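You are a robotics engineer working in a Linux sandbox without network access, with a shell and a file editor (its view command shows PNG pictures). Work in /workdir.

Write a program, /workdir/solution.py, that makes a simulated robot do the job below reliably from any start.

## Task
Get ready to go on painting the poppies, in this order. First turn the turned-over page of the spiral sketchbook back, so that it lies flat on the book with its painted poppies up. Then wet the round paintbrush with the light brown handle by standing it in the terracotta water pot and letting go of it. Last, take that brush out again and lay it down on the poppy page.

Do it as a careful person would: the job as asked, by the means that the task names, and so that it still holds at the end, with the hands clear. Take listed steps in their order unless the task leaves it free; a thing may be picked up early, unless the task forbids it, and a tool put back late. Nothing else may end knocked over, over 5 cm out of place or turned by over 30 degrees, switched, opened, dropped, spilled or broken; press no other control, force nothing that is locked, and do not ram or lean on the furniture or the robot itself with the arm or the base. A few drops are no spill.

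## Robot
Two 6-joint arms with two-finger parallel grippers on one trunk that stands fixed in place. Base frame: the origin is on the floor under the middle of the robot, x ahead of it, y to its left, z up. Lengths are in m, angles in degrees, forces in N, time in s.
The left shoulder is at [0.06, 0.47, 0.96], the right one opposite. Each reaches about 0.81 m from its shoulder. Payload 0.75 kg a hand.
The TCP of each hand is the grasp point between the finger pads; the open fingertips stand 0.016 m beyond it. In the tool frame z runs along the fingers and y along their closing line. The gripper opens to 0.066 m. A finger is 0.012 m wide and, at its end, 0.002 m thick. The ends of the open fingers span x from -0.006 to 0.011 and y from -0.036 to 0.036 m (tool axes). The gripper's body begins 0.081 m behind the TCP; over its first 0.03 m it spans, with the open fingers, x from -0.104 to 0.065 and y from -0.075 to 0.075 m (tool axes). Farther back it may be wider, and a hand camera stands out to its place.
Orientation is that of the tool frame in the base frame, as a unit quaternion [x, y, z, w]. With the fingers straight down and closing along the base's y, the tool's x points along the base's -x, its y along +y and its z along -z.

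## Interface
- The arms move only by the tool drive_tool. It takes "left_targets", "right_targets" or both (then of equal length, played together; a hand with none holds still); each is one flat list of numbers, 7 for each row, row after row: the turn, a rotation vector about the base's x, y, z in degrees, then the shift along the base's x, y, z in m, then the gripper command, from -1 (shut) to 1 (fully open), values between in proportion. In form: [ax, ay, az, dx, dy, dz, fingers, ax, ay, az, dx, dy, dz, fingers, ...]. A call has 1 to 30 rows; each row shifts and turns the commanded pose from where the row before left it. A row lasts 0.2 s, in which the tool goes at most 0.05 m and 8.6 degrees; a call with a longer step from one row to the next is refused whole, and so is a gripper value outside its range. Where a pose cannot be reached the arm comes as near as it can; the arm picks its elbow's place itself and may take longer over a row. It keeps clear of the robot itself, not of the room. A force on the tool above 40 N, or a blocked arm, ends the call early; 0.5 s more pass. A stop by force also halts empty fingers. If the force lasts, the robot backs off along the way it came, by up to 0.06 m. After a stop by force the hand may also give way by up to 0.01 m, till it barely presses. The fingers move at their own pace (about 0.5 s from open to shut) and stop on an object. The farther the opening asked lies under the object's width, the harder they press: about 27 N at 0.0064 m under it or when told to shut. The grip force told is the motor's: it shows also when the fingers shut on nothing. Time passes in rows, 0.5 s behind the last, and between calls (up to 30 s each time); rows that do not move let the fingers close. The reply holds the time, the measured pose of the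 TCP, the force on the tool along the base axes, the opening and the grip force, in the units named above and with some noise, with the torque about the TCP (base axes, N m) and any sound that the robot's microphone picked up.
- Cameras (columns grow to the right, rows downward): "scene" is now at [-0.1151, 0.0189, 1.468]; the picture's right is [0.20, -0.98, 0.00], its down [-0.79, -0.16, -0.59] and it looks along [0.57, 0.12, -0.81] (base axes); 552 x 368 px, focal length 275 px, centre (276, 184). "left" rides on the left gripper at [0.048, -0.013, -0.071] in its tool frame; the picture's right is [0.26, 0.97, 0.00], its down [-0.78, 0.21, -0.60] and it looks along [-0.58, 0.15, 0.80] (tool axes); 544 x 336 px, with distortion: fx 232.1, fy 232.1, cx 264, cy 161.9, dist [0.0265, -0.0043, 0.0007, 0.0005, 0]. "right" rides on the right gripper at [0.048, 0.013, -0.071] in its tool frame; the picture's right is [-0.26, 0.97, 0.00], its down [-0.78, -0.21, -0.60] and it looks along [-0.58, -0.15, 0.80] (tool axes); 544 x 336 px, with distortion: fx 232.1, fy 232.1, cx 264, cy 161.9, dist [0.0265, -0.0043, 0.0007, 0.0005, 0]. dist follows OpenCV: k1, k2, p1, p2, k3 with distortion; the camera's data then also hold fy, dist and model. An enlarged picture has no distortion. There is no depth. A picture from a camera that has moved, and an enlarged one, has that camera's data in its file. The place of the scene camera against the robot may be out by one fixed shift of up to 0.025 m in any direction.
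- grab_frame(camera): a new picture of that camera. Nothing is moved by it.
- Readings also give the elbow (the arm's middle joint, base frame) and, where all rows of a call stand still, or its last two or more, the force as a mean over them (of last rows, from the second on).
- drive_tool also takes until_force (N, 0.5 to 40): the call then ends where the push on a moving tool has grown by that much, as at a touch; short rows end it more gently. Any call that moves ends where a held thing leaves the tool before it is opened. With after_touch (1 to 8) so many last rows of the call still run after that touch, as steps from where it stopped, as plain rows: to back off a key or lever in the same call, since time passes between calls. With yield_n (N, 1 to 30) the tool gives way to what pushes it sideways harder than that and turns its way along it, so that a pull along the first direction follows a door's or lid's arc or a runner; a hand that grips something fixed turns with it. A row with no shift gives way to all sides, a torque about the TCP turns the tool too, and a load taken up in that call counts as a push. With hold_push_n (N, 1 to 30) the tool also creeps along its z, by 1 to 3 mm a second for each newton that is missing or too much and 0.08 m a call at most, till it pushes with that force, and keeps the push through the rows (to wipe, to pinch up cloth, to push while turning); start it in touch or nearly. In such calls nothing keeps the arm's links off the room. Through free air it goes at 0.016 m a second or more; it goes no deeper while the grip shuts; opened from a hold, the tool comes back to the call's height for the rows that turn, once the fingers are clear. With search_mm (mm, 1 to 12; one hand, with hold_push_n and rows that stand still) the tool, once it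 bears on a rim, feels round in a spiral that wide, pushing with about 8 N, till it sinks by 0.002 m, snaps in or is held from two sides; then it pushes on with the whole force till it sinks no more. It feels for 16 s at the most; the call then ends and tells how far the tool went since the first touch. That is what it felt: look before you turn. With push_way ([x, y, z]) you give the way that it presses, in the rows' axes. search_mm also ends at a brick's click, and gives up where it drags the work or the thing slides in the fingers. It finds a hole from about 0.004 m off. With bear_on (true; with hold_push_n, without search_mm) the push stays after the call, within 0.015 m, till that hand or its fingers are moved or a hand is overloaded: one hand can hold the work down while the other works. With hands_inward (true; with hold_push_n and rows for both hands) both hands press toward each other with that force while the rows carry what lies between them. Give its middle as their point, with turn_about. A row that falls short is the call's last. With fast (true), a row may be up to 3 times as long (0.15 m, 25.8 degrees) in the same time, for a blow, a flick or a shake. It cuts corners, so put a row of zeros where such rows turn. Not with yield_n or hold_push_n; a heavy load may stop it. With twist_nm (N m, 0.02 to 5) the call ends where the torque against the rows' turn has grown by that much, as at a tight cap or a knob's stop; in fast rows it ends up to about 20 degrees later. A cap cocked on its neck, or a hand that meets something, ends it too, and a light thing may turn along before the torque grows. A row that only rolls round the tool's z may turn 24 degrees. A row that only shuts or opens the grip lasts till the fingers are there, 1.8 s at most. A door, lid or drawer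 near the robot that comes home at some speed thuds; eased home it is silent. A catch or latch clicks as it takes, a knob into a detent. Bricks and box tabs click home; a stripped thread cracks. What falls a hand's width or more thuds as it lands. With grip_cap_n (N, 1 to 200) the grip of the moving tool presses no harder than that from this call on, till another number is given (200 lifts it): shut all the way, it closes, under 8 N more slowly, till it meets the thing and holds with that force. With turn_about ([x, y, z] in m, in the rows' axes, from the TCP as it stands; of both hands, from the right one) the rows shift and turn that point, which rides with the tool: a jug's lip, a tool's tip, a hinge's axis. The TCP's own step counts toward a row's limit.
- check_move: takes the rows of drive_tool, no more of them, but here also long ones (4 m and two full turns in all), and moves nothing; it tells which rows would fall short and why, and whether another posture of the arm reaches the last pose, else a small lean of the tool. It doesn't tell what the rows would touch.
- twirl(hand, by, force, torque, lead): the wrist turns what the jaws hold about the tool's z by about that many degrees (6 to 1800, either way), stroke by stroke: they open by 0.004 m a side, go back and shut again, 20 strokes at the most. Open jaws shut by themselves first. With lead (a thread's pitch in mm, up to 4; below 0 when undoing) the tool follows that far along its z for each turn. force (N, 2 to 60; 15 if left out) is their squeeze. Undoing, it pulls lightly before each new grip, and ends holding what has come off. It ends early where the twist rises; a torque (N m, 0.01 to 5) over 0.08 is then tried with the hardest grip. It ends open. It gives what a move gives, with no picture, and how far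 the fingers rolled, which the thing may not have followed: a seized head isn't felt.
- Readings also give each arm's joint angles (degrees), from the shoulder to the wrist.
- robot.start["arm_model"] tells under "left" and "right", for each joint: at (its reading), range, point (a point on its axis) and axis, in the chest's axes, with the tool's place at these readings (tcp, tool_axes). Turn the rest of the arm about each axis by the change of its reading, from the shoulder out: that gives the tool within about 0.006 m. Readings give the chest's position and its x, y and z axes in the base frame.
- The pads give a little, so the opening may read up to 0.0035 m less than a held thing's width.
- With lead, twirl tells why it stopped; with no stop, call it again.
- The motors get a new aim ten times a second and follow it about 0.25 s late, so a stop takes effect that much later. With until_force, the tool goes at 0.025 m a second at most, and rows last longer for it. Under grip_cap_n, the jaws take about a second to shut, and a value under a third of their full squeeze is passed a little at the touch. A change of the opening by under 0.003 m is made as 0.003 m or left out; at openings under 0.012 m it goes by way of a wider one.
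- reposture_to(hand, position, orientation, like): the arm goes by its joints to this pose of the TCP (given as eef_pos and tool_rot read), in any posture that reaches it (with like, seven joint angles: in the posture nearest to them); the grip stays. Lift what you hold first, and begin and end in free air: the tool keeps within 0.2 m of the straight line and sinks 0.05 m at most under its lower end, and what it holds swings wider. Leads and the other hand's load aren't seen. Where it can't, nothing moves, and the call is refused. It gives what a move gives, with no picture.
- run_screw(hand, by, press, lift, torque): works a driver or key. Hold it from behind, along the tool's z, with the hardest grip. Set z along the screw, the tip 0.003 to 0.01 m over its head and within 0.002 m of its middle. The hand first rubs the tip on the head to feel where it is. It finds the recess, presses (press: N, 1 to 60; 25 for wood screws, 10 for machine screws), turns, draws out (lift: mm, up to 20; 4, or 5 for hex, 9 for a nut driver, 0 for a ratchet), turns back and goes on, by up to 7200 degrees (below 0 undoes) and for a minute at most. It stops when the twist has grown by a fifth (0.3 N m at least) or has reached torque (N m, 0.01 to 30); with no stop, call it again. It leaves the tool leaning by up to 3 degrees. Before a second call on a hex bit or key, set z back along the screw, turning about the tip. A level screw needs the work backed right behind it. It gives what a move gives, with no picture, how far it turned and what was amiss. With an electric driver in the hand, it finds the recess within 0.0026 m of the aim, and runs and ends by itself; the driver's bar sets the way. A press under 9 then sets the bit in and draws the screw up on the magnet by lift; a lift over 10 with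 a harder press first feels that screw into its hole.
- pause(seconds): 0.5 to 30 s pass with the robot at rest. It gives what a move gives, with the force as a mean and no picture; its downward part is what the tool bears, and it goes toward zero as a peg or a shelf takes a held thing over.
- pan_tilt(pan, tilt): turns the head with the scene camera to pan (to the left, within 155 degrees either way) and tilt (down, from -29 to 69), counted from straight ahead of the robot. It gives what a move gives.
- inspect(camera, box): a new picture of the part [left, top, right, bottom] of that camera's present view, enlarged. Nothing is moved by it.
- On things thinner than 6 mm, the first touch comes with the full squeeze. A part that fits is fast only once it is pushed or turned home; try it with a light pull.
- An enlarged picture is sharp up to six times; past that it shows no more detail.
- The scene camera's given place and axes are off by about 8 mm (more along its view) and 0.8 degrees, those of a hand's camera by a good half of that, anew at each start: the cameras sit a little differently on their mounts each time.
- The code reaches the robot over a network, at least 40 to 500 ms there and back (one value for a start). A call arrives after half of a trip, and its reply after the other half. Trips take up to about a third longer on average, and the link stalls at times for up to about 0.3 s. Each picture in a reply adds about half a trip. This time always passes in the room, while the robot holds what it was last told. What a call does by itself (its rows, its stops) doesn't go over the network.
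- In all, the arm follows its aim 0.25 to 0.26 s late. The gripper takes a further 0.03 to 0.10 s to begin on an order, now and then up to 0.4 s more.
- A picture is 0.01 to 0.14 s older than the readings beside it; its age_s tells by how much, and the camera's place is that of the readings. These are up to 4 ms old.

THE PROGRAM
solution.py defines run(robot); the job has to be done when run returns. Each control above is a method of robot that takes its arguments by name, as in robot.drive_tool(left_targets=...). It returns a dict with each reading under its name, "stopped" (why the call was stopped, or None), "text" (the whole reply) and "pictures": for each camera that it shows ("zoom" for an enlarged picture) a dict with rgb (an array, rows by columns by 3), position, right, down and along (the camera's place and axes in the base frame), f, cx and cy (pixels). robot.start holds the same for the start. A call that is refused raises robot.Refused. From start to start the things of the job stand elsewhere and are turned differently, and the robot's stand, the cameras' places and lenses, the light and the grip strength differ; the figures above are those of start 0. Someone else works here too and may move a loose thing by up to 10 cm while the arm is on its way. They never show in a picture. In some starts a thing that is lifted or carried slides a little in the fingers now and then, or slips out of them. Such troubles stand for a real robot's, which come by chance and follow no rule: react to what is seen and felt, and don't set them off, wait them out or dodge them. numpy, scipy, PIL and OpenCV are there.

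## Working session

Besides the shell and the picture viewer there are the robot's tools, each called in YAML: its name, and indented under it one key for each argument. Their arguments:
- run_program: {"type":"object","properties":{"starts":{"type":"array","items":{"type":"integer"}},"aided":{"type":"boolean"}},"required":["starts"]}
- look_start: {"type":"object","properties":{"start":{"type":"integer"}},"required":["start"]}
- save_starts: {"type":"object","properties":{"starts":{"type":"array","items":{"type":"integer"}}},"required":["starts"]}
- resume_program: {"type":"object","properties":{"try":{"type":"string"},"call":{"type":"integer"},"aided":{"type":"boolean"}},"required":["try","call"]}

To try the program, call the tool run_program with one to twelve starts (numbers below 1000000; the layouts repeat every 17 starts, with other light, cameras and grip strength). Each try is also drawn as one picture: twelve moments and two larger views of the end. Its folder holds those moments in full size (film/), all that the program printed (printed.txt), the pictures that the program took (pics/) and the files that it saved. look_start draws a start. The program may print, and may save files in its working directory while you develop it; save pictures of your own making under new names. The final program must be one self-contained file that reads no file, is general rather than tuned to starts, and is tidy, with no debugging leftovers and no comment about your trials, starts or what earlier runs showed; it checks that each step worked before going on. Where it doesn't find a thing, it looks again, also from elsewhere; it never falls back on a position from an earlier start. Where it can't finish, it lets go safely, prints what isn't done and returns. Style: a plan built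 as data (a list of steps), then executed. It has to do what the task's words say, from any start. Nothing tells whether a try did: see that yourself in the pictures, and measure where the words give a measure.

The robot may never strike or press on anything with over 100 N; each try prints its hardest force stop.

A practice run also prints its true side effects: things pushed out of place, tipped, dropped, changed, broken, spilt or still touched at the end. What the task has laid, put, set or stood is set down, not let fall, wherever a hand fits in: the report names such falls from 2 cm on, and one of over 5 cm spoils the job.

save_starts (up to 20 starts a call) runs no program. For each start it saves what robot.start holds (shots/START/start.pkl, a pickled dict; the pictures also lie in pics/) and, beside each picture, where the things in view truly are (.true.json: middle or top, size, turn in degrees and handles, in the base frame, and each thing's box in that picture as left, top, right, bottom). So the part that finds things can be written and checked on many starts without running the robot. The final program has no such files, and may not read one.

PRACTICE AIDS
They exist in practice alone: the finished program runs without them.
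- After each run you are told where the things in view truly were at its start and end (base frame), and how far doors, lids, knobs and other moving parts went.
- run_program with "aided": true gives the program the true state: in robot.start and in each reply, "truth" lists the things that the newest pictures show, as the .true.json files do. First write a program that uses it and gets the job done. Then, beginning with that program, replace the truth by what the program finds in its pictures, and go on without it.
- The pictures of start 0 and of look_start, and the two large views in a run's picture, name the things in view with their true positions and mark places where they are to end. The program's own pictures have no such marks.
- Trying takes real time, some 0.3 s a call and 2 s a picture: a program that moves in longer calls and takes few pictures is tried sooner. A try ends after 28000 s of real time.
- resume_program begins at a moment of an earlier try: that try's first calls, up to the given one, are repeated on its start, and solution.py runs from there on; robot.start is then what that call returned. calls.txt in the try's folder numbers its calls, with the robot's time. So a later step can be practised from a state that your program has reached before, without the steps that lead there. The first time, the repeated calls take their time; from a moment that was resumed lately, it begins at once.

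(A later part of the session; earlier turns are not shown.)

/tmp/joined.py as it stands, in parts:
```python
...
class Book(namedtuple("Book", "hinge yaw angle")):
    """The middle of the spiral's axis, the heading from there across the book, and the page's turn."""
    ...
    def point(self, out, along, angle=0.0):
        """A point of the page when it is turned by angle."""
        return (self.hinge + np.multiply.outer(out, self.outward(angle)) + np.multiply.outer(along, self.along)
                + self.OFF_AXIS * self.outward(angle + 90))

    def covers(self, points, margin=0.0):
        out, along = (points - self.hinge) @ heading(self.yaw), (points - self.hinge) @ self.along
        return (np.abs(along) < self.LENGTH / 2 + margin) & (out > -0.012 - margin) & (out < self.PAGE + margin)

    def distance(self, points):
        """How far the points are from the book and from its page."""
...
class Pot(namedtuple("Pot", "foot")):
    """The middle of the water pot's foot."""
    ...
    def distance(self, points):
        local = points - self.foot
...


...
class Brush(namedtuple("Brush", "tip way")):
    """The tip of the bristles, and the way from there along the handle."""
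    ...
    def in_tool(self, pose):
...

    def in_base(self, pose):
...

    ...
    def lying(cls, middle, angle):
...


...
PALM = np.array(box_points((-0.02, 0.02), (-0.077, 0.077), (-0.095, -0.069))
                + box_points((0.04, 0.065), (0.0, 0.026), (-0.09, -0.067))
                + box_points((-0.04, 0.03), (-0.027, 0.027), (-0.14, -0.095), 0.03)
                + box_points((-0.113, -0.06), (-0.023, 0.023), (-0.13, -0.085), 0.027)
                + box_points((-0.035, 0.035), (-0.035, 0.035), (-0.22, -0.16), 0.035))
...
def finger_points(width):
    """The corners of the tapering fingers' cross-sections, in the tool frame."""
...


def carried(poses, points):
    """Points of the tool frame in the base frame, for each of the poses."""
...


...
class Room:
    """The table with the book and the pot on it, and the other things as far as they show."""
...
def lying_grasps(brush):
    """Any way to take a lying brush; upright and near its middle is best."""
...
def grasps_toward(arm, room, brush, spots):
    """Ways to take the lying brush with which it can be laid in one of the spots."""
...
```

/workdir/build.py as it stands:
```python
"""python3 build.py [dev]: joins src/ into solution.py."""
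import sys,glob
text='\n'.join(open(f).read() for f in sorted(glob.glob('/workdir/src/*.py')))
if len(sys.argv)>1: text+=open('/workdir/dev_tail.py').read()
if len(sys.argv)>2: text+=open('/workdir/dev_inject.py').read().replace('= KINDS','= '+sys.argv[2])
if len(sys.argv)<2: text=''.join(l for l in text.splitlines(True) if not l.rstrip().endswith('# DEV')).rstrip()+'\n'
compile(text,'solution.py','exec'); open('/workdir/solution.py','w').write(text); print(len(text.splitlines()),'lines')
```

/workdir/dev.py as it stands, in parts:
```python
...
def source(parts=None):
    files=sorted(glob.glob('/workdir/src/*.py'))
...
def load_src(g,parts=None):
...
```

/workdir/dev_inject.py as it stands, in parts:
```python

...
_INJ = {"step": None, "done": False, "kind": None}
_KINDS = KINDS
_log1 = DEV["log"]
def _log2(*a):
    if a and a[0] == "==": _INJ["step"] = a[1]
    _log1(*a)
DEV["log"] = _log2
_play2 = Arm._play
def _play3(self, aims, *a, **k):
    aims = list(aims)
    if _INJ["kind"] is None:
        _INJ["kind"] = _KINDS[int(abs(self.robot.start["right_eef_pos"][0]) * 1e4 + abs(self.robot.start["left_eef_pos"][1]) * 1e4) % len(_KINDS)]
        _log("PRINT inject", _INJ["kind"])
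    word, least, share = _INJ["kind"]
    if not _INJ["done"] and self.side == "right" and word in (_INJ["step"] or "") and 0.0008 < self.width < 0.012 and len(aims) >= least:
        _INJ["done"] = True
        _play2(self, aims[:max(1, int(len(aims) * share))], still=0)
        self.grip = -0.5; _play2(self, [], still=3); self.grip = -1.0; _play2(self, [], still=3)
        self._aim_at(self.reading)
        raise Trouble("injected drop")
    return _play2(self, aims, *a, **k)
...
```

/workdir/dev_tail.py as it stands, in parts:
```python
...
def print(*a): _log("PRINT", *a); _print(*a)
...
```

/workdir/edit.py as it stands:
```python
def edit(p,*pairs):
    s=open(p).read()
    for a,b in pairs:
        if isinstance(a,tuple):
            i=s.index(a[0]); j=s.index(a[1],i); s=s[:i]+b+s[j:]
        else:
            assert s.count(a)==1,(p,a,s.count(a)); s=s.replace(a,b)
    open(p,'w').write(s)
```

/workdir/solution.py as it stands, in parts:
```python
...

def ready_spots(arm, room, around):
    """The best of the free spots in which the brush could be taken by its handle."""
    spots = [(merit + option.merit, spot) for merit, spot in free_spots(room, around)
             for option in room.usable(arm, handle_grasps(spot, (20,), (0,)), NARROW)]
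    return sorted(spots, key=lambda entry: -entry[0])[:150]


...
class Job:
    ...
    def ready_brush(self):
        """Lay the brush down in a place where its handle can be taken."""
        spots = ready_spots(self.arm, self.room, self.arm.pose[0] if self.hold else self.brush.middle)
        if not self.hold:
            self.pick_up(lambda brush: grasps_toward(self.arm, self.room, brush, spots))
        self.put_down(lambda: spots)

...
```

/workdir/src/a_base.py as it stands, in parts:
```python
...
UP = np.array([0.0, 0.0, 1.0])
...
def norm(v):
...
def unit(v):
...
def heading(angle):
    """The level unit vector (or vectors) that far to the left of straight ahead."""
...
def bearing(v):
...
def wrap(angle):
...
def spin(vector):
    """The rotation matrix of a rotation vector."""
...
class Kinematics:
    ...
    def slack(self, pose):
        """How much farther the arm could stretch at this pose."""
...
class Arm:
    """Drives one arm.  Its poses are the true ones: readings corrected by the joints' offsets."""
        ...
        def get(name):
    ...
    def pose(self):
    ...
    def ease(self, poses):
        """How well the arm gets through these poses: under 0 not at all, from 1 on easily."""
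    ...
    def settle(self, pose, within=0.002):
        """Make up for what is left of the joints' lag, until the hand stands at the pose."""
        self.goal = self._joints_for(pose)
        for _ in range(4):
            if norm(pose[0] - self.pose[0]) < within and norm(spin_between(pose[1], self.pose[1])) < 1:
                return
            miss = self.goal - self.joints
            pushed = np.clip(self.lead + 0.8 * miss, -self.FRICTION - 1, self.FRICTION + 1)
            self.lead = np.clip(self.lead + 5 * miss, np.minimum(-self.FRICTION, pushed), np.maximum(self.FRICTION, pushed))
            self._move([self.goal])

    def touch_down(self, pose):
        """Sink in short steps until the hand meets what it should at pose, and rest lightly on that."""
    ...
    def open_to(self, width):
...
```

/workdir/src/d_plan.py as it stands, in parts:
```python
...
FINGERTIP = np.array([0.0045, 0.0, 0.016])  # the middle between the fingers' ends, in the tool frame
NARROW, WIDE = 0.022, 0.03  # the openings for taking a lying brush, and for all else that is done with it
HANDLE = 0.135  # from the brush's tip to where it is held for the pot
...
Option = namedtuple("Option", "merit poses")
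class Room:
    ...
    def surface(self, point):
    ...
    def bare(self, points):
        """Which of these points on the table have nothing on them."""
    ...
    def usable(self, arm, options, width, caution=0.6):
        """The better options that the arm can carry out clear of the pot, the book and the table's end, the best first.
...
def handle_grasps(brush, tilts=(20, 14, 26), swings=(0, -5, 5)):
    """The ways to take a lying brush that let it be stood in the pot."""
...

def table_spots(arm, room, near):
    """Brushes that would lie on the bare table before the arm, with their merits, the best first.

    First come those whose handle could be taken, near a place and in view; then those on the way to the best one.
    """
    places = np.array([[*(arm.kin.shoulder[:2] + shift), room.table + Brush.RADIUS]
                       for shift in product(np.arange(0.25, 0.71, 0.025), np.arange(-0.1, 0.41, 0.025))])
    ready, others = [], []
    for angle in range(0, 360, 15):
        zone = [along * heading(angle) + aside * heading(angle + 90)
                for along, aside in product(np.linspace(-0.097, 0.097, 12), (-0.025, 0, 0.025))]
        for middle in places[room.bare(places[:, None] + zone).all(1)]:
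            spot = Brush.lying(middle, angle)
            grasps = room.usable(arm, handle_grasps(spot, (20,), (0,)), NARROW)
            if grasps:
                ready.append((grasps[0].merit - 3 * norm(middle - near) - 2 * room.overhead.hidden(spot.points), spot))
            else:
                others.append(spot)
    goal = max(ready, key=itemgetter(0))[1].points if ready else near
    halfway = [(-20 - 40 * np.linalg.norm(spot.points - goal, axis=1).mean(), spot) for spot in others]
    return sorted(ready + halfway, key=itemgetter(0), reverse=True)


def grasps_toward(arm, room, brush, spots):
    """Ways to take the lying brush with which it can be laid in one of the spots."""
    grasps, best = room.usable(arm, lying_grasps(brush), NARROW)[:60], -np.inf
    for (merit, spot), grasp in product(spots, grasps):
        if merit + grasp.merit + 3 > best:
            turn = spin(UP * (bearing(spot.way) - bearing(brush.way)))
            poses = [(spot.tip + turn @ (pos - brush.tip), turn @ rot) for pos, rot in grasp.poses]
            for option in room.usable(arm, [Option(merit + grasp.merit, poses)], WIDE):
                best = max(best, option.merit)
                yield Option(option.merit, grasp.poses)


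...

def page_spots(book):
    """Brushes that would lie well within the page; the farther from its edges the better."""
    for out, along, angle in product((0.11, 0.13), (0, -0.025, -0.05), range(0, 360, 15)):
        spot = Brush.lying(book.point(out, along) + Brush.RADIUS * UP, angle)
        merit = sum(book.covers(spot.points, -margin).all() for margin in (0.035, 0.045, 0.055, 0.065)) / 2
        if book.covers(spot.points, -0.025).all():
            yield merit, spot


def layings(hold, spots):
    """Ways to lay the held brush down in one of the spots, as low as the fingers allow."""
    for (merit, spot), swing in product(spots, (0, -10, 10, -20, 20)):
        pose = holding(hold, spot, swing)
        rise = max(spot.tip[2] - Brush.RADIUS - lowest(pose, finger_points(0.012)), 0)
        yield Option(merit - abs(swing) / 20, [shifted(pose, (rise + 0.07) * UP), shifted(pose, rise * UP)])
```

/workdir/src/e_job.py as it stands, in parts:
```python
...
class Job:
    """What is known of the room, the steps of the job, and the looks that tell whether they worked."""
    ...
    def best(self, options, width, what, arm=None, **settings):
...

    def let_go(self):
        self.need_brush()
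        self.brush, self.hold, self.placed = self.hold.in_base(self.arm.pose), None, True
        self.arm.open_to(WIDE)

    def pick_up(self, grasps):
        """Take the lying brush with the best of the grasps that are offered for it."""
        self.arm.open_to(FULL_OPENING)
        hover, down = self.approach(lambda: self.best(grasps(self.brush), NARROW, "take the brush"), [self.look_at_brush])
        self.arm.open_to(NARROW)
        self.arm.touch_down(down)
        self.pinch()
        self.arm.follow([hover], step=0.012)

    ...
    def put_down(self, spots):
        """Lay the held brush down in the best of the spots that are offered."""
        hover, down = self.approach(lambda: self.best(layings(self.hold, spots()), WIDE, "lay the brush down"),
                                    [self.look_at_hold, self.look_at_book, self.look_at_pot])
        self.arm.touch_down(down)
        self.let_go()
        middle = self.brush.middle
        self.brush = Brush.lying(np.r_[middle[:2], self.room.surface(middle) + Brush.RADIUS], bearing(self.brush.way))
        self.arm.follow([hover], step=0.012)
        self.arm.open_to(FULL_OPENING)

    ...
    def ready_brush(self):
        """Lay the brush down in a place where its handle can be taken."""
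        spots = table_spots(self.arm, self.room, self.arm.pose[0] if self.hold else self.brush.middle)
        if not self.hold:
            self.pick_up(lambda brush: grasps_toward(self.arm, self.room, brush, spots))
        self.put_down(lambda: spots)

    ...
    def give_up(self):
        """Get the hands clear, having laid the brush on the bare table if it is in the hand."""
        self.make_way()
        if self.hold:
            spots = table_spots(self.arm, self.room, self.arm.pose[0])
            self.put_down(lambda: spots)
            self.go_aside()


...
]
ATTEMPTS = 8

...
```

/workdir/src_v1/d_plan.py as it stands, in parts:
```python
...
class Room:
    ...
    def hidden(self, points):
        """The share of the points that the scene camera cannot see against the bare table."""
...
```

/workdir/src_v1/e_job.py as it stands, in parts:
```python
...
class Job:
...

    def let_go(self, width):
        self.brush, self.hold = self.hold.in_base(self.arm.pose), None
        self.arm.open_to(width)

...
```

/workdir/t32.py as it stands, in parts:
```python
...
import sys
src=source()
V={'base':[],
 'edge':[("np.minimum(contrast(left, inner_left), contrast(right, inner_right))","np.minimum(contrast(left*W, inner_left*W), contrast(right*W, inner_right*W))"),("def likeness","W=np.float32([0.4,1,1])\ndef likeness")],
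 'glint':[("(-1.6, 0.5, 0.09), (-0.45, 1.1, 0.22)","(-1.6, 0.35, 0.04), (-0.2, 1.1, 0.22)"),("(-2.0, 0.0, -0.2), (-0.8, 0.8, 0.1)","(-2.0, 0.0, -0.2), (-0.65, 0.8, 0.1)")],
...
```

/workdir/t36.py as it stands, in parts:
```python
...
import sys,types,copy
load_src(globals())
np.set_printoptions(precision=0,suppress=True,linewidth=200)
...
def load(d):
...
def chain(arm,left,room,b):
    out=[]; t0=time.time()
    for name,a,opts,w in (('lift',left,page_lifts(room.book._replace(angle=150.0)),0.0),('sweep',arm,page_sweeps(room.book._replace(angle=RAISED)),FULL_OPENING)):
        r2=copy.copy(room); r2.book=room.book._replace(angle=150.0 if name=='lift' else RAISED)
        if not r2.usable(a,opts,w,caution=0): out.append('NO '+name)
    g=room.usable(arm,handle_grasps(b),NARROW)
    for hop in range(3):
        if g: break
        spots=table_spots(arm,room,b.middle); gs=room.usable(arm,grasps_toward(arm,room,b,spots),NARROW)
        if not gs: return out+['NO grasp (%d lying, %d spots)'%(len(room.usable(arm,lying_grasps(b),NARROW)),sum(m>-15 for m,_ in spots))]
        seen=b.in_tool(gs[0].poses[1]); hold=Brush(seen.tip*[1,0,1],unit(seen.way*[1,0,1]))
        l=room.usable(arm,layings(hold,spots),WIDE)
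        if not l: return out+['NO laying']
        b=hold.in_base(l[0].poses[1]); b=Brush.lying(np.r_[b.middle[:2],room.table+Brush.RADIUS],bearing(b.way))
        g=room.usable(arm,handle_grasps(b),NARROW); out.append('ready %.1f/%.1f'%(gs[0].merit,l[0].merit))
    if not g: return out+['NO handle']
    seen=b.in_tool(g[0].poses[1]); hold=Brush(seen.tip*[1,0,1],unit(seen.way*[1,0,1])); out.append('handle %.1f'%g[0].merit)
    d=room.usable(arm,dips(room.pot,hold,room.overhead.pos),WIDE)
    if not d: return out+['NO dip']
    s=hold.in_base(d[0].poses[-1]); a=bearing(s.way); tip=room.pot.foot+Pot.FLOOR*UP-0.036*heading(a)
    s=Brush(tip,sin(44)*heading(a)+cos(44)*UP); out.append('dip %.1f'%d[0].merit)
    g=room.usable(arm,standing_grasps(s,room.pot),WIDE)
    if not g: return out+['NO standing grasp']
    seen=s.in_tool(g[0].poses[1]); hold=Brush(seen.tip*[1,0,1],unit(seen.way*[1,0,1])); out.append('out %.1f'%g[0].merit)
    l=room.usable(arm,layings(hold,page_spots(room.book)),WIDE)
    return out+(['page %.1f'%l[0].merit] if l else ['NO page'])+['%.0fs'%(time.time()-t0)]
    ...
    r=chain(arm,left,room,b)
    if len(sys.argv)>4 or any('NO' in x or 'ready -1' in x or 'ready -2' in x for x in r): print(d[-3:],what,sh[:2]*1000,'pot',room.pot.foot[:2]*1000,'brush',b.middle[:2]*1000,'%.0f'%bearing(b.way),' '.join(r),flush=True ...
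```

```bash
cd /workdir && python3 - <<'EOF'
from edit import edit
edit('src/d_plan.py',
 (('def table_spots','def grasps_toward'),'''def table_spots(arm, room, near):
    """Brushes that would lie on the bare table before the arm; near a place and in view is best."""
    places = np.array([[*(arm.kin.shoulder[:2] + shift), room.table + Brush.RADIUS]
                       for shift in product(np.arange(0.25, 0.71, 0.025), np.arange(-0.1, 0.41, 0.025))])
    for angle in range(0, 360, 15):
        zone = [along * heading(angle) + aside * heading(angle + 90)
                for along, aside in product(np.linspace(-0.097, 0.097, 12), (-0.025, 0, 0.025))]
        for middle in places[room.bare(places[:, None] + zone).all(1)]:
            spot = Brush.lying(middle, angle)
            yield -3 * norm(middle - near) - 2 * room.overhead.hidden(spot.points), spot


def page_spots(book):
    """Brushes that would lie well within the page; the farther from its edges the better."""
    for out, along, angle in product((0.11, 0.13), (0, -0.025, -0.05), range(0, 360, 15)):
        spot = Brush.lying(book.point(out, along) + Brush.RADIUS * UP, angle)
        merit = sum(book.covers(spot.points, -margin).all() for margin in (0.035, 0.045, 0.055, 0.065)) / 2
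        if book.covers(spot.points, -0.025).all():
            yield merit, spot


def ready_spots(arm, room, near):
    """The spots in which the brush could be taken by its handle; on the page only if there is no other."""
    spots = [*table_spots(arm, room, near), *((merit - 15, spot) for merit, spot in page_spots(room.book))]
    return sorted(((merit + grasp.merit, spot) for merit, spot in spots
                   for grasp in room.usable(arm, handle_grasps(spot, (20,), (0,)), NARROW)), key=itemgetter(0), reverse=True)


'''),
 ("[Option(merit + grasp.merit, poses)], WIDE)","[Option(merit + grasp.merit, poses)], NARROW)"),
 ("# the openings for taking a lying brush, and for all else that is done with it","# the fingers' openings for a lying brush and for a standing one"))
s=open('src/d_plan.py').read()
i=s.rindex('def page_spots'); j=s.index('def layings'); s=s[:i]+s[j:]; open('src/d_plan.py','w').write(s)
edit('src/e_job.py',
 ("spots = table_spots(self.arm, self.room, self.arm.pose[0] if","spots = ready_spots(self.arm, self.room, self.arm.pose[0] if"),
 ("            spots = table_spots(self.arm, self.room, self.arm.pose[0])\n","            spots = list(table_spots(self.arm, self.room, self.arm.pose[0]))\n"),
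 ("    def let_go(self):","    def let_go(self, width):"),
 ("self.hold.in_base(self.arm.pose), None, True\n        self.arm.open_to(WIDE)","self.hold.in_base(self.arm.pose), None, True\n        self.arm.open_to(width)"),
 ("layings(self.hold, spots()), WIDE,","layings(self.hold, spots()), NARROW,"),
 ("        self.arm.touch_down(down)\n        self.let_go()","        self.arm.touch_down(down)\n        self.let_go(NARROW)"),
 ("        self.let_go()\n","        self.let_go(WIDE)\n"))
s=open('t36.py').read().replace('table_spots(','ready_spots(').replace('layings(hold,spots),WIDE','layings(hold,spots),NARROW').replace("room.table+Brush.RADIUS],bearing","room.surface(b.middle)+Brush.RADIUS],bearing").replace("'ready -1' in x or 'ready -2' in x","'/-' in x")
open('t36.py','w').write(s)
EOF
(python3 t36.py brush 2 70) > /tmp/o1 2>&1 & (python3 t36.py pot 3 70) > /tmp/o2 2>&1; wait; cat /tmp/o1 /tmp/o2
```

```text
104 brush [89. 11.] pot [ 565. -383.] brush [ 743. -278.] -16 NO grasp (21 lying, 58 spots)
104 brush [74. 21.] pot [ 565. -383.] brush [ 728. -268.] -1 NO grasp (53 lying, 58 spots)
104 brush [ 72. -28.] pot [ 565. -383.] brush [ 726. -318.] -14 NO grasp (26 lying, 58 spots)
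206 brush [24. 41.] pot [ 565. -380.] brush [ 676. -246.] 13 NO grasp (84 lying, 67 spots)
203 pot [44. 26.] pot [ 595. -365.] brush [ 608. -298.] -1 ready -8.8/-11.1 handle 2.8 dip 4.0 out 2.5 page 5.0 2s
108 pot [45. 57.] pot [ 620. -366.] brush [ 650. -281.] -0 NO grasp (26 lying, 68 spots)
105 pot [ 45. -24.] pot [ 558. -372.] brush [ 654. -241.] 0 NO grasp (136 lying, 83 spots)
203 pot [49. 21.] pot [ 599. -371.] brush [ 608. -298.] -1 ready -7.3/-11.1 handle 2.8 dip 4.0 out 2.3 page 5.0 2s
206 pot [67.  1.] pot [ 632. -379.] brush [ 653. -287.] 0 NO grasp (37 lying, 64 spots)
104 pot [38. 37.] pot [ 602. -346.] brush [ 654. -289.] -0 NO grasp (0 lying, 43 spots)
206 pot [68. 34.] pot [ 632. -346.] brush [ 653. -287.] 0 NO grasp (0 lying, 50 spots)
206 pot [50. 12.] pot [ 615. -368.] brush [ 653. -287.] 0 NO grasp (14 lying, 51 spots)
```

```bash
cd /workdir && python3 - <<'EOF'
from edit import edit
edit('src/d_plan.py',
 (('def ready_spots','def grasps_toward'),'''def ready_spots(arm, room, near):
    """The table's spots, the best first: those in which the handle could be taken, then those on the way there."""
    spots = list(table_spots(arm, room, near))
    ready = [(merit + grasp.merit, spot) for merit, spot in spots
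             for grasp in room.usable(arm, handle_grasps(spot, (20,), (0,)), NARROW)]
    goal = max(ready, key=itemgetter(0))[1].points if ready else near
    halfway = [(-20 - 40 * np.linalg.norm(spot.points - goal, axis=1).mean(), spot) for _, spot in spots]
    return sorted(ready + halfway, key=itemgetter(0), reverse=True)


'''),
 ("NARROW)[:60], -np.inf","NARROW), -np.inf"))
EOF
(python3 t36.py brush 2 70) > /tmp/o1 2>&1 & (python3 t36.py pot 3 70) > /tmp/o2 2>&1; wait; cat /tmp/o1 /tmp/o2
```

```text
104 brush [89. 11.] pot [ 565. -383.] brush [ 743. -278.] -16 ready -17.1/-20.7 ready -16.1/-20.7 ready -16.1/-20.7 NO handle
104 brush [74. 21.] pot [ 565. -383.] brush [ 728. -268.] -1 ready -16.6/-20.8 ready -15.5/-20.5 ready -15.5/-20.5 NO handle
104 brush [ 72. -28.] pot [ 565. -383.] brush [ 726. -318.] -14 ready -17.7/-20.7 ready -15.2/-20.5 ready -15.2/-20.5 NO handle
104 brush [-44.   2.] pot [ 565. -383.] brush [ 610. -287.] -8 ready -17.4/-20.7 ready -16.1/-20.7 ready -16.1/-20.7 NO handle
206 brush [24. 41.] pot [ 565. -380.] brush [ 676. -246.] 13 ready -15.8/-20.7 ready -0.3/-20.7 ready 4.6/0.8 handle 0.5 dip 4.0 out 2.6 page 5.0 5s
203 pot [44. 26.] pot [ 595. -365.] brush [ 608. -298.] -1 ready -18.0/-21.0 ready 6.0/1.8 handle 0.9 dip 4.0 out 2.5 page 5.0 3s
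108 pot [45. 57.] pot [ 620. -366.] brush [ 650. -281.] -0 ready -17.7/-21.1 ready 6.2/2.7 handle 1.9 dip 4.0 out 2.3 page 5.0 3s
110 pot [60. 26.] pot [ 591. -317.] brush [ 607. -236.] 0 ready -16.6/-20.6 ready -15.3/-20.6 ready -15.3/-20.6 NO handle
105 pot [ 45. -24.] pot [ 558. -372.] brush [ 654. -241.] 0 ready -15.5/-20.3 ready -15.7/-20.3 ready -15.7/-20.3 NO handle
203 pot [49. 21.] pot [ 599. -371.] brush [ 608. -298.] -1 ready -17.1/-20.6 ready 5.1/1.7 handle 0.9 dip 4.0 out 2.3 page 5.0 3s
206 pot [67.  1.] pot [ 632. -379.] brush [ 653. -287.] 0 ready -16.9/-20.5 ready -15.5/-20.5 ready -15.5/-20.5 NO handle
104 pot [38. 37.] pot [ 602. -346.] brush [ 654. -289.] -0 NO grasp (0 lying, 7 spots)
206 pot [68. 34.] pot [ 632. -346.] brush [ 653. -287.] 0 NO grasp (0 lying, 11 spots)
200 pot [44. 16.] pot [ 593. -322.] brush [ 603. -243.] 0 ready -16.2/-20.6 ready -15.4/-20.7 ready -15.4/-20.7 NO handle
206 pot [50. 12.] pot [ 615. -368.] brush [ 653. -287.] 0 ready -18.9/-20.6 ready -15.5/-20.6 ready -15.5/-20.6 NO handle
117 pot [55. 13.] pot [ 561. -321.] brush [ 598. -241.] -0 ready -18.8/-20.9 ready -16.0/-20.5 ready -15.5/-20.5 NO handle
110 pot [58. 27.] pot [ 589. -316.] brush [ 607. -236.] 0 ready -16.4/-20.8 ready -2.0/2.1 handle 1.2 dip 4.0 out 2.3 page 4.9 3s
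```

```bash
cd /workdir && cat > t38.py <<'EOF'
import sys; sys.argv=['', 'none','0','0']
exec(open('t36.py').read())
from collections import Counter
def why(room,arm,poses,width=NARROW):
    if arm.ease(poses)<0:
        if any(arm.kin.slack(p)<0.004 for p in poses): return 'reach'
        return 'joint'
    palm,fingers=carried(poses,PALM),carried(poses,finger_points(width))
    g=dict(pot=room.pot.distance(palm).min(),book=room.book.distance(palm).min(),table=(palm[...,2]-room.table).min(),fpot=room.pot.distance(fingers).min(),fbook=room.book.distance(fingers[fingers[..., 2] < room.table + Book.TOP / 2]).min(initial=1))
    k=min(g,key=g.get); return k if g[k]<0.004 else 'ok'
arm,left,O,book,pot,b=load('runs/017_start104'); room=Room(O,book.hinge[1]-0.65,book,pot)
b=Brush.lying(np.r_[0.610,-0.287,b.middle[2]],-8)
for hop in range(2):
    spots=ready_spots(arm,room,b.middle)
    print('brush',b.middle*1000,bearing(b.way),'ready',[(round(float(m),1),(s.middle[:2]*1000).round().tolist(),int(bearing(s.way))) for m,s in spots[:5]])
    print(' grasps',Counter(why(room,arm,o.poses) for o in lying_grasps(b)),'handle',Counter(why(room,arm,o.poses) for o in handle_grasps(b)))
    G=room.usable(arm,lying_grasps(b),NARROW)
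    for m,spot in spots[:4]:
        turn = spin(UP * (bearing(spot.way) - bearing(b.way)))
        print('  ',Counter(why(room,arm,[(spot.tip + turn @ (pos - b.tip), turn @ rot) for pos, rot in g.poses]) for g in G))
    gs=room.usable(arm,grasps_toward(arm,room,b,spots),NARROW)
    seen=b.in_tool(gs[0].poses[1]); hold=Brush(seen.tip*[1,0,1],unit(seen.way*[1,0,1]))
    l=room.usable(arm,layings(hold,spots),NARROW); print(' hold',hold.tip*1000,hold.way*100)
    b=hold.in_base(l[0].poses[1]); b=Brush.lying(np.r_[b.middle[:2],room.table+Brush.RADIUS],bearing(b.way))
EOF
python3 t38.py
```

```text
brush [ 610. -287.  753.] -8.0 ready [(2.4, [685.0, -270.0], 165), (2.3, [685.0, -245.0], 180), (2.3, [635.0, -295.0], 150), (2.2, [660.0, -295.0], 135), (2.1, [710.0, -270.0], 165)]
 grasps Counter({'reach': 309, 'pot': 243, 'ok': 57, 'table': 28, 'joint': 23}) handle Counter({'reach': 9})
   Counter({'reach': 57})
   Counter({'reach': 57})
   Counter({'reach': 45, 'joint': 6, 'pot': 6})
   Counter({'reach': 55, 'joint': 2})
 hold [31.  0. -3.] [-81.   0.  59.]
brush [ 710. -270.  753.] -14.999999999999996 ready [(2.6, [685.0, -270.0], 165), (2.5, [685.0, -245.0], 180), (2.4, [710.0, -270.0], 165), (2.2, [660.0, -295.0], 135), (2.2, [685.0, -270.0], 150)]
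 grasps Counter({'reach': 528, 'ok': 57, 'joint': 47, 'table': 16, 'book': 12}) handle Counter({'reach': 9})
   Counter({'reach': 57})
   Counter({'reach': 57})
   Counter({'reach': 57})
   Counter({'reach': 57})
 hold [31.  0. -4.] [-81.   0.  59.]
```

```bash
cd /workdir && python3 - <<'EOF'
from edit import edit
edit('src/d_plan.py',
 (('    goal = max(ready','    return sorted(ready + halfway'),'''    goal = max(ready or spots, key=itemgetter(0))[1]
    halfway = [(-20 - 20 * norm(spot.middle - goal.middle) - abs(wrap(bearing(spot.way) - bearing(goal.way))) / 10, spot)
               for _, spot in spots]
'''))
s=open('t36.py').read().replace("range(3)","range(4)")
s=s.replace("load_src(globals())","""src=source()
if os.environ.get('PAGE'): src=src.replace("spots = list(table_spots(arm, room, near))","spots = [*table_spots(arm, room, near), *((merit - 12, spot) for merit, spot in page_spots(room.book))]")
exec(src,globals())""").replace("any('NO' in x or '/-' in x for x in r)","any('NO' in x for x in r)")
open('t36.py','w').write(s)
EOF
(python3 t36.py brush 2 70; python3 t36.py pot 3 70) > /tmp/o1 2>&1 & (export PAGE=1; python3 t36.py brush 2 70; python3 t36.py pot 3 70) > /tmp/o2 2>&1; wait; cat /tmp/o1; echo page; cat /tmp/o2
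```

```text
104 brush [89. 11.] pot [ 565. -383.] brush [ 743. -278.] -16 ready -27.5/-30.5 ready -26.7/-28.5 ready -28.8/-29.3 ready -28.8/-29.3 NO handle
104 brush [74. 21.] pot [ 565. -383.] brush [ 728. -268.] -1 ready -26.0/-29.9 ready -26.3/-29.9 ready -28.8/-29.3 ready -28.8/-29.3 NO handle
104 brush [ 72. -28.] pot [ 565. -383.] brush [ 726. -318.] -14 ready -26.1/-29.0 ready -26.3/-29.9 ready -28.8/-29.3 ready -28.8/-29.3 NO handle
206 brush [24. 41.] pot [ 565. -380.] brush [ 676. -246.] 13 ready -22.2/-26.3 NO grasp (0 lying, 28 spots)
108 pot [45. 57.] pot [ 620. -366.] brush [ 650. -281.] -0 ready -28.3/-30.3 NO grasp (0 lying, 29 spots)
203 pot [49. 21.] pot [ 599. -371.] brush [ 608. -298.] -1 ready -27.2/-31.8 ready -36.1/-31.8 ready -36.1/-31.8 ready -36.1/-31.8 NO handle
104 pot [38. 37.] pot [ 602. -346.] brush [ 654. -289.] -0 NO grasp (0 lying, 7 spots)
206 pot [68. 34.] pot [ 632. -346.] brush [ 653. -287.] 0 NO grasp (0 lying, 11 spots)
206 pot [50. 12.] pot [ 615. -368.] brush [ 653. -287.] 0 ready -27.9/-29.8 NO grasp (0 lying, 12 spots)
117 pot [55. 13.] pot [ 561. -321.] brush [ 598. -241.] -0 ready -23.6/-25.3 ready -23.0/-25.3 ready -23.0/-25.3 ready -23.0/-25.3 NO handle
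page
104 pot [38. 37.] pot [ 602. -346.] brush [ 654. -289.] -0 NO grasp (0 lying, 43 spots)
206 pot [68. 34.] pot [ 632. -346.] brush [ 653. -287.] 0 NO grasp (0 lying, 50 spots)
```

```bash
cd /workdir && python3 - <<'EOF'
from edit import edit
edit('src/d_plan.py',
 ('''    """The table's spots, the best first: those in which the handle could be taken, then those on the way there."""
    spots = list(table_spots(arm, room, near))
''','''    """Spots for the brush, the best first: those in which its handle could be taken, then those on the way there.

    The page is used only where the table has no room.
    """
    spots = [*table_spots(arm, room, near), *((merit - 12, spot) for merit, spot in page_spots(room.book))]
'''))
edit('src/e_job.py',("ATTEMPTS = 8","ATTEMPTS = 10"))
s=open('dev_inject.py').read()
s=s.replace('''    if a and a[0] == "==": _INJ["step"] = a[1]
    _log1(*a)
''','''    _log1(*a)
    if a and a[0] == "==":
        _INJ["step"] = a[1]
        kind, job = _INJ["kind"], _INJ.get("job")
        if kind and isinstance(kind[1], str) and kind[0] in a[1] and not _INJ["done"]:
            _INJ["done"] = True; d = np.r_[kind[2], 0]
            if kind[1] == "book": job.room.book = job.room.book._replace(hinge=job.room.book.hinge + d)
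            if "pot" in kind[1]: job.room.pot = Pot(job.room.pot.foot + d)
            if "brush" in kind[1]: job.brush = Brush(job.brush.tip + d, job.brush.way)
_init0 = Job.__init__
def _init1(self, robot): _init0(self, robot); _INJ["job"] = self
Job.__init__ = _init1
''')
s=s.replace('''if not _INJ["done"] and self.side''','''if not _INJ["done"] and not isinstance(least, str) and self.side''')
s=s.replace("int(len(aims) * share)","int(len(aims) * abs(share))").replace("        self.grip = -0.5; _play2","        if share > 0: self.grip = -0.5; _play2")
s=s.replace('''_KINDS[int(abs(self.robot.start["right_eef_pos"][0]) * 1e4 + abs(self.robot.start["left_eef_pos"][1]) * 1e4) % len(_KINDS)]''','''_next_kind()''')
s=s.replace("_play2 = Arm._play",'''def _next_kind():
    import os, glob
    path = "/tmp/inject_count"
    try:
        n = int(open(path).read()) if os.path.exists(path) else 0
        open(path, "w").write(str(n + 1))
    except OSError:
        n = int(abs(_INJ["job"].arm.robot.start["right_eef_pos"][0]) * 1e4)
    return _KINDS[n % len(_KINDS)]
_play2 = Arm._play''')
open('dev_inject.py','w').write(s)
EOF
rm -f /tmp/inject_count; python3 build.py dev '[("ready",12,-0.5),("ready",12,0.5),("stand the brush",8,0.6),("stand the brush",8,1.0),("ready","brush",(-0.06,0.03)),("stand the brush","pot",(0.03,-0.07)),("out again","pot brush",(0.05,0.05)),("on the poppy","book",(-0.04,-0.06)),("raise","book",(0.05,0.05))]'
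```

```text
1725 lines
```

run_program:
  starts: [202,206,208,209,210,211,212,213,214]
  aided: true

```text
start 202: the program ran to its end; ended at 372 s after 232 calls; force stops 0; side effects: none; picture: runs/021_start202/film.png
truly, at the start (base frame, m): poppy page middle [0.437, 0.155, 0.811], turned to 152.0 degrees (shut 0.0, open 160.0); round paintbrush middle [0.602, -0.24, 0.753], turned -90.0 degrees; terracotta water pot middle [0.512, -0.333, 0.795], turned -44.0 degrees; sketchbook middle [0.534, -0.022, 0.761], turned -61.0 degrees; dryer switch middle [0.536, -0.498, 0.795], slid to -0.0 (shut 0.0, open 0.012); palette lid middle [0.466, 0.262, 0.754], turned -84.0 degrees; paint palette middle [0.467, 0.267, 0.765], turned -84.0 degrees; cordless hair dryer middle [0.536, -0.539, 0.779], turned -90.0 degrees
truly, at the end (base frame, m): poppy page middle [0.54, -0.032, 0.765], turned to -0.0 degrees (shut 0.0, open 160.0); round paintbrush middle [0.536, -0.028, 0.77], turned 89.0 degrees; terracotta water pot middle [0.512, -0.333, 0.795], turned -44.0 degrees; sketchbook middle [0.534, -0.021, 0.761], turned -61.0 degrees; dryer switch middle [0.536, -0.498, 0.795], slid to -0.0 (shut 0.0, open 0.012); pencil sketch middle [0.514, 0.541, 0.75], its own corners [[0.397, 0.68, 0.751], [0.422, 0.384, 0.75], [0.631, 0.402, 0.75], [0.606, 0.698, 0.75]], 100% lying open
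truly, parts that move: poppy page turns from 0 (shut) to 160 (open) degrees: 152 at the start, -0 to 152 on the way, -0 at the end; dryer switch slides from 0 (shut) to 12 (open) mm: -0 at the start, -0 to -0 on the way, -0 at the end; bamboo slats turns from 62 (shut) to 0 (open) degrees: 62.3 at the start, 62.3 to 62.3 on the way, 62.3 at the end; bamboo slats turns from 30 (shut) to 0 (open) degrees: 2.3 at the start, 2.3 to 2.3 on the way, 2.3 at the end; bamboo slats turns from 34 (shut) to 0 (open) degrees: 33.7 at the start, 33.7 to 33.7 on the way, 33.7 at the end; bamboo slats turns from 30 (shut) to 0 (open) degrees: -0 at the start, -0 to -0 on the way, -0 at the end; bamboo slats turns from -34 (shut) to 0 (open) degrees: -33.7 at the start, -33.7 to -33.7 on the way, -33.7 at the end; bamboo slats turns from 115 (shut) to 0 (open) degrees: 115.5 at the start, 115.5 to 115.5 on the way, 115.5 at the end
Could not stand the brush in the pot and let go of it: injected drop
Done: the page is turned back, and the wetted brush lies on it.

start 206: the program ran to its end; ended at 303 s after 184 calls; force stops 0; side effects: none; picture: runs/021_start206/film.png
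truly, at the start (base frame, m): poppy page middle [0.487, 0.105, 0.811], turned to 152.0 degrees (shut 0.0, open 160.0); round paintbrush middle [0.652, -0.29, 0.753], turned -90.0 degrees; terracotta water pot middle [0.565, -0.383, 0.795], turned -70.0 degrees; sketchbook middle [0.584, -0.072, 0.761], turned -61.0 degrees; palette lid middle [0.516, 0.212, 0.754], turned -84.0 degrees; paint palette middle [0.517, 0.217, 0.765], turned -84.0 degrees
truly, at the end (base frame, m): poppy page middle [0.589, -0.082, 0.765], turned to -0.0 degrees (shut 0.0, open 160.0); round paintbrush middle [0.586, -0.083, 0.77], turned -90.0 degrees; terracotta water pot middle [0.565, -0.383, 0.795], turned -70.0 degrees; sketchbook middle [0.584, -0.072, 0.761], turned -61.0 degrees
truly, parts that move: poppy page turns from 0 (shut) to 160 (open) degrees: 152 at the start, -0 to 152 on the way, -0 at the end; dryer switch slides from 0 (shut) to 12 (open) mm: -0 at the start, -0 to -0 on the way, -0 at the end; bamboo slats turns from 115 (shut) to 0 (open) degrees: 115.5 at the start, 115.5 to 115.5 on the way, 115.5 at the end; bamboo slats turns from 62 (shut) to 0 (open) degrees: 62.3 at the start, 62.3 to 62.3 on the way, 62.3 at the end; bamboo slats turns from 30 (shut) to 0 (open) degrees: 2.3 at the start, 2.3 to 2.3 on the way, 2.3 at the end; bamboo slats turns from 30 (shut) to 0 (open) degrees: 0 at the start, 0 to 0 on the way, 0 at the end; bamboo slats turns from 34 (shut) to 0 (open) degrees: 33.7 at the start, 33.7 to 33.7 on the way, 33.7 at the end; bamboo slats turns from 30 (shut) to 0 (open) degrees: -0 at the start, -0 to -0 on the way, -0 at the end
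Done: the page is turned back, and the wetted brush lies on it.

start 208: the program ran to its end; ended at 302 s after 194 calls; force stops 0; side effects: none; picture: runs/021_start208/film.png
truly, at the start (base frame, m): poppy page middle [0.437, 0.155, 0.811], turned to 152.0 degrees (shut 0.0, open 160.0); round paintbrush middle [0.602, -0.24, 0.753], turned -90.0 degrees; terracotta water pot middle [0.546, -0.36, 0.795], turned -84.0 degrees; sketchbook middle [0.534, -0.022, 0.761], turned -61.0 degrees; palette lid middle [0.466, 0.262, 0.754], turned -84.0 degrees; paint palette middle [0.467, 0.267, 0.765], turned -84.0 degrees; cordless hair dryer middle [0.536, -0.539, 0.779], turned -90.0 degrees
truly, at the end (base frame, m): poppy page middle [0.539, -0.032, 0.765], turned to -0.0 degrees (shut 0.0, open 160.0); round paintbrush middle [0.543, -0.047, 0.77], turned 105.0 degrees; terracotta water pot middle [0.546, -0.36, 0.795], turned -84.0 degrees; sketchbook middle [0.534, -0.022, 0.761], turned -61.0 degrees; pencil sketch middle [0.514, 0.541, 0.75], its own corners [[0.397, 0.68, 0.751], [0.422, 0.384, 0.75], [0.631, 0.402, 0.75], [0.606, 0.698, 0.75]], 100% lying open; dryer switch middle [0.536, -0.498, 0.795], slid to -0.0 (shut 0.0, open 0.012); paint palette middle [0.467, 0.267, 0.765], turned -84.0 degrees
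truly, parts that move: poppy page turns from 0 (shut) to 160 (open) degrees: 152 at the start, -0 to 152 on the way, -0 at the end; dryer switch slides from 0 (shut) to 12 (open) mm: -0 at the start, -0 to -0 on the way, -0 at the end; bamboo slats turns from 115 (shut) to 0 (open) degrees: 115.5 at the start, 115.5 to 115.5 on the way, 115.5 at the end; bamboo slats turns from 62 (shut) to 0 (open) degrees: 62.3 at the start, 62.3 to 62.3 on the way, 62.3 at the end; bamboo slats turns from 30 (shut) to 0 (open) degrees: 2.3 at the start, 2.3 to 2.3 on the way, 2.3 at the end; bamboo slats turns from 30 (shut) to 0 (open) degrees: 0 at the start, 0 to 0 on the way, 0 at the end; bamboo slats turns from 34 (shut) to 0 (open) degrees: 33.7 at the start, 33.7 to 33.7 on the way, 33.7 at the end; bamboo slats turns from 30 (shut) to 0 (open) degrees: -0 at the start, -0 to -0 on the way, -0 at the end
Could not lay the brush ready to be taken by its handle: injected drop
Done: the page is turned back, and the wetted brush lies on it.

start 209: the program ran to its end; ended at 339 s after 207 calls; force stops 0; side effects: none; picture: runs/021_start209/film.png
truly, at the start (base frame, m): poppy page middle [0.437, 0.105, 0.811], turned to 152.0 degrees (shut 0.0, open 160.0); round paintbrush middle [0.602, -0.29, 0.753], turned -90.0 degrees; terracotta water pot middle [0.467, -0.399, 0.795], turned 170.0 degrees; sketchbook middle [0.534, -0.072, 0.761], turned -61.0 degrees; palette lid middle [0.466, 0.212, 0.754], turned -84.0 degrees; paint palette middle [0.467, 0.217, 0.765], turned -84.0 degrees
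truly, at the end (base frame, m): poppy page middle [0.539, -0.084, 0.765], turned to -0.0 degrees (shut 0.0, open 160.0); round paintbrush middle [0.536, -0.078, 0.77], turned -90.0 degrees; terracotta water pot middle [0.467, -0.399, 0.795], turned 170.0 degrees; sketchbook middle [0.533, -0.073, 0.761], turned -61.0 degrees; pencil sketch middle [0.514, 0.491, 0.75], its own corners [[0.397, 0.63, 0.751], [0.422, 0.334, 0.75], [0.631, 0.352, 0.75], [0.606, 0.648, 0.75]], 100% lying open; dryer switch middle [0.536, -0.548, 0.795], slid to -0.0 (shut 0.0, open 0.012)
truly, parts that move: poppy page turns from 0 (shut) to 160 (open) degrees: 152 at the start, -0 to 152 on the way, -0 at the end; dryer switch slides from 0 (shut) to 12 (open) mm: -0 at the start, -0 to -0 on the way, -0 at the end; bamboo slats turns from 62 (shut) to 0 (open) degrees: 62.3 at the start, 62.3 to 62.3 on the way, 62.3 at the end; bamboo slats turns from 115 (shut) to 0 (open) degrees: 115.5 at the start, 115.5 to 115.5 on the way, 115.5 at the end; bamboo slats turns from 30 (shut) to 0 (open) degrees: 2.3 at the start, 2.3 to 2.3 on the way, 2.3 at the end; bamboo slats turns from 34 (shut) to 0 (open) degrees: 33.7 at the start, 33.7 to 33.7 on the way, 33.7 at the end; bamboo slats turns from 30 (shut) to 0 (open) degrees: -0 at the start, -0 to -0 on the way, -0 at the end; bamboo slats turns from 30 (shut) to 0 (open) degrees: -0 at the start, -0 to -0 on the way, -0 at the end
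Could not stand the brush in the pot and let go of it: injected drop
Done: the page is turned back, and the wetted brush lies on it.

start 210: the program ran to its end; ended at 290 s after 186 calls; force stops 0; side effects: none; picture: runs/021_start210/film.png
truly, at the start (base frame, m): poppy page middle [0.487, 0.105, 0.811], turned to 152.0 degrees (shut 0.0, open 160.0); round paintbrush middle [0.652, -0.29, 0.753], turned -90.0 degrees; terracotta water pot middle [0.577, -0.43, 0.795], turned -95.0 degrees; sketchbook middle [0.584, -0.072, 0.761], turned -61.0 degrees; palette lid middle [0.516, 0.212, 0.754], turned -84.0 degrees; paint palette middle [0.517, 0.217, 0.765], turned -84.0 degrees
truly, at the end (base frame, m): poppy page middle [0.589, -0.081, 0.765], turned to -0.0 degrees (shut 0.0, open 160.0); round paintbrush middle [0.599, -0.098, 0.77], turned 104.0 degrees; terracotta water pot middle [0.577, -0.43, 0.795], turned -95.0 degrees; sketchbook middle [0.584, -0.07, 0.761], turned -62.0 degrees
truly, parts that move: poppy page turns from 0 (shut) to 160 (open) degrees: 152 at the start, -0 to 152 on the way, -0 at the end; dryer switch slides from 0 (shut) to 12 (open) mm: -0 at the start, -0 to -0 on the way, -0 at the end; bamboo slats turns from 115 (shut) to 0 (open) degrees: 115.5 at the start, 115.5 to 115.5 on the way, 115.5 at the end; bamboo slats turns from 62 (shut) to 0 (open) degrees: 62.3 at the start, 62.3 to 62.3 on the way, 62.3 at the end; bamboo slats turns from 30 (shut) to 0 (open) degrees: 2.3 at the start, 2.3 to 2.3 on the way, 2.3 at the end; bamboo slats turns from 30 (shut) to 0 (open) degrees: 0 at the start, 0 to 0 on the way, 0 at the end; bamboo slats turns from 34 (shut) to 0 (open)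 degrees: 33.7 at the start, 33.7 to 33.7 on the way, 33.7 at the end; bamboo slats turns from 30 (shut) to 0 (open) degrees: -0 at the start, -0 to -0 on the way, -0 at the end
Done: the page is turned back, and the wetted brush lies on it.

start 211: the program ran to its end; ended at 327 s after 217 calls; force stops 0; side effects: none; picture: runs/021_start211/film.png
truly, at the start (base frame, m): poppy page middle [0.387, 0.105, 0.811], turned to 152.0 degrees (shut 0.0, open 160.0); round paintbrush middle [0.552, -0.29, 0.753], turned -90.0 degrees; terracotta water pot middle [0.494, -0.381, 0.795], turned 162.0 degrees; sketchbook middle [0.484, -0.072, 0.761], turned -61.0 degrees; palette lid middle [0.416, 0.212, 0.754], turned -84.0 degrees; paint palette middle [0.417, 0.217, 0.765], turned -84.0 degrees
truly, at the end (base frame, m): poppy page middle [0.491, -0.079, 0.765], turned to -0.0 degrees (shut 0.0, open 160.0); round paintbrush middle [0.483, -0.082, 0.77], turned 90.0 degrees; terracotta water pot middle [0.494, -0.381, 0.795], turned 162.0 degrees; sketchbook middle [0.485, -0.068, 0.761], turned -62.0 degrees; dryer switch middle [0.486, -0.548, 0.795], slid to -0.0 (shut 0.0, open 0.012); pencil sketch middle [0.464, 0.491, 0.75], its own corners [[0.347, 0.63, 0.751], [0.372, 0.334, 0.75], [0.581, 0.352, 0.75], [0.556, 0.648, 0.75]], 100% lying open; cordless hair dryer middle [0.486, -0.589, 0.779], turned -90.0 degrees
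truly, parts that move: poppy page turns from 0 (shut) to 160 (open) degrees: 152 at the start, -0 to 152 on the way, -0 at the end; dryer switch slides from 0 (shut) to 12 (open) mm: -0 at the start, -0 to -0 on the way, -0 at the end; bamboo slats turns from 115 (shut) to 0 (open) degrees: 115.5 at the start, 115.5 to 115.5 on the way, 115.5 at the end; bamboo slats turns from 62 (shut) to 0 (open) degrees: 62.3 at the start, 62.3 to 62.3 on the way, 62.3 at the end; bamboo slats turns from 30 (shut) to 0 (open) degrees: 2.3 at the start, 2.3 to 2.3 on the way, 2.3 at the end; bamboo slats turns from 34 (shut) to 0 (open) degrees: 33.7 at the start, 33.7 to 33.7 on the way, 33.7 at the end; bamboo slats turns from 30 (shut) to 0 (open) degrees: -0 at the start, -0 to -0 on the way, -0 at the end; bamboo slats turns from -34 (shut) to 0 (open) degrees: -33.7 at the start, -33.7 to -33.7 on the way, -33.7 at the end
Could not lay the brush ready to be taken by its handle: injected drop
Done: the page is turned back, and the wetted brush lies on it.

start 212: the program ran to its end; ended at 258 s after 183 calls; force stops 0; side effects: none; picture: runs/021_start212/film.png
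truly, at the start (base frame, m): poppy page middle [0.437, 0.155, 0.811], turned to 152.0 degrees (shut 0.0, open 160.0); round paintbrush middle [0.602, -0.24, 0.753], turned -90.0 degrees; terracotta water pot middle [0.527, -0.347, 0.795], turned 45.0 degrees; sketchbook middle [0.534, -0.022, 0.761], turned -61.0 degrees; palette lid middle [0.466, 0.262, 0.754], turned -84.0 degrees; paint palette middle [0.467, 0.267, 0.765], turned -84.0 degrees
truly, at the end (base frame, m): poppy page middle [0.539, -0.033, 0.765], turned to -0.0 degrees (shut 0.0, open 160.0); round paintbrush middle [0.534, -0.031, 0.77], turned 91.0 degrees; terracotta water pot middle [0.527, -0.347, 0.795], turned 45.0 degrees; sketchbook middle [0.534, -0.022, 0.761], turned -61.0 degrees; dryer switch middle [0.536, -0.498, 0.795], slid to -0.0 (shut 0.0, open 0.012)
truly, parts that move: poppy page turns from 0 (shut) to 160 (open) degrees: 152 at the start, -0 to 152 on the way, -0 at the end; dryer switch slides from 0 (shut) to 12 (open) mm: -0 at the start, -0 to -0 on the way, -0 at the end; bamboo slats turns from 115 (shut) to 0 (open) degrees: 115.5 at the start, 115.5 to 115.5 on the way, 115.5 at the end; bamboo slats turns from 62 (shut) to 0 (open) degrees: 62.3 at the start, 62.3 to 62.3 on the way, 62.3 at the end; bamboo slats turns from 30 (shut) to 0 (open) degrees: 2.3 at the start, 2.3 to 2.3 on the way, 2.3 at the end; bamboo slats turns from 30 (shut) to 0 (open) degrees: 0 at the start, 0 to 0 on the way, 0 at the end; bamboo slats turns from 34 (shut) to 0 (open) degrees: 33.7 at the start, 33.7 to 33.7 on the way, 33.7 at the end; bamboo slats turns from 30 (shut) to 0 (open) degrees: -0 at the start, -0 to -0 on the way, -0 at the end
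Done: the page is turned back, and the wetted brush lies on it.

start 213: the program ran to its end; ended at 266 s after 185 calls; force stops 0; side effects: none; picture: runs/021_start213/film.png
truly, at the start (base frame, m): poppy page middle [0.437, 0.155, 0.811], turned to 152.0 degrees (shut 0.0, open 160.0); round paintbrush middle [0.602, -0.24, 0.753], turned -90.0 degrees; terracotta water pot middle [0.564, -0.359, 0.795], turned 59.0 degrees; sketchbook middle [0.534, -0.022, 0.761], turned -61.0 degrees; dryer switch middle [0.536, -0.498, 0.795], slid to -0.0 (shut 0.0, open 0.012); palette lid middle [0.466, 0.262, 0.754], turned -84.0 degrees; paint palette middle [0.467, 0.267, 0.765], turned -84.0 degrees; cordless hair dryer middle [0.536, -0.539, 0.779], turned -90.0 degrees
truly, at the end (base frame, m): poppy page middle [0.54, -0.035, 0.765], turned to -0.0 degrees (shut 0.0, open 160.0); round paintbrush middle [0.549, -0.052, 0.77], turned 105.0 degrees; terracotta water pot middle [0.564, -0.359, 0.795], turned 59.0 degrees; sketchbook middle [0.534, -0.024, 0.761], turned -61.0 degrees; dryer switch middle [0.536, -0.498, 0.795], slid to -0.0 (shut 0.0, open 0.012)
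truly, parts that move: poppy page turns from 0 (shut) to 160 (open) degrees: 152 at the start, -0 to 152 on the way, -0 at the end; dryer switch slides from 0 (shut) to 12 (open) mm: -0 at the start, -0 to -0 on the way, -0 at the end; bamboo slats turns from 115 (shut) to 0 (open) degrees: 115.5 at the start, 115.5 to 115.5 on the way, 115.5 at the end; bamboo slats turns from 62 (shut) to 0 (open) degrees: 62.3 at the start, 62.3 to 62.3 on the way, 62.3 at the end; bamboo slats turns from 30 (shut) to 0 (open) degrees: 2.3 at the start, 2.3 to 2.3 on the way, 2.3 at the end; bamboo slats turns from 30 (shut) to 0 (open) degrees: 0 at the start, 0 to 0 on the way, 0 at the end; bamboo slats turns from 34 (shut) to 0 (open) degrees: 33.7 at the start, 33.7 to 33.7 on the way, 33.7 at the end; bamboo slats turns from 30 (shut) to 0 (open) degrees: -0 at the start, -0 to -0 on the way, -0 at the end
Done: the page is turned back, and the wetted brush lies on it.

start 214: the program ran to its end; ended at 310 s after 195 calls; force stops 0; side effects: none; picture: runs/021_start214/film.png
truly, at the start (base frame, m): poppy page middle [0.487, 0.155, 0.811], turned to 152.0 degrees (shut 0.0, open 160.0); round paintbrush middle [0.652, -0.24, 0.753], turned -90.0 degrees; terracotta water pot middle [0.614, -0.347, 0.795], turned -18.0 degrees; sketchbook middle [0.584, -0.022, 0.761], turned -61.0 degrees
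truly, at the end (base frame, m): poppy page middle [0.589, -0.033, 0.765], turned to -0.0 degrees (shut 0.0, open 160.0); round paintbrush middle [0.598, -0.05, 0.77], turned 105.0 degrees; terracotta water pot middle [0.614, -0.347, 0.795], turned -18.0 degrees; sketchbook middle [0.584, -0.022, 0.761], turned -61.0 degrees
truly, parts that move: poppy page turns from 0 (shut) to 160 (open) degrees: 152 at the start, -0 to 152 on the way, -0 at the end; dryer switch slides from 0 (shut) to 12 (open) mm: -0 at the start, -0 to -0 on the way, -0 at the end; bamboo slats turns from 115 (shut) to 0 (open) degrees: 115.5 at the start, 115.5 to 115.5 on the way, 115.5 at the end; bamboo slats turns from 62 (shut) to 0 (open) degrees: 62.3 at the start, 62.3 to 62.3 on the way, 62.3 at the end; bamboo slats turns from 30 (shut) to 0 (open) degrees: 2.3 at the start, 2.3 to 2.3 on the way, 2.3 at the end; bamboo slats turns from 30 (shut) to 0 (open) degrees: 0 at the start, 0 to 0 on the way, 0 at the end; bamboo slats turns from 34 (shut) to 0 (open) degrees: 33.7 at the start, 33.7 to 33.7 on the way, 33.7 at the end; bamboo slats turns from 30 (shut) to 0 (open) degrees: -0 at the start, -0 to -0 on the way, -0 at the end
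Could not lay the brush ready to be taken by its handle: the brush is not where it was
Done: the page is turned back, and the wetted brush lies on it.
```

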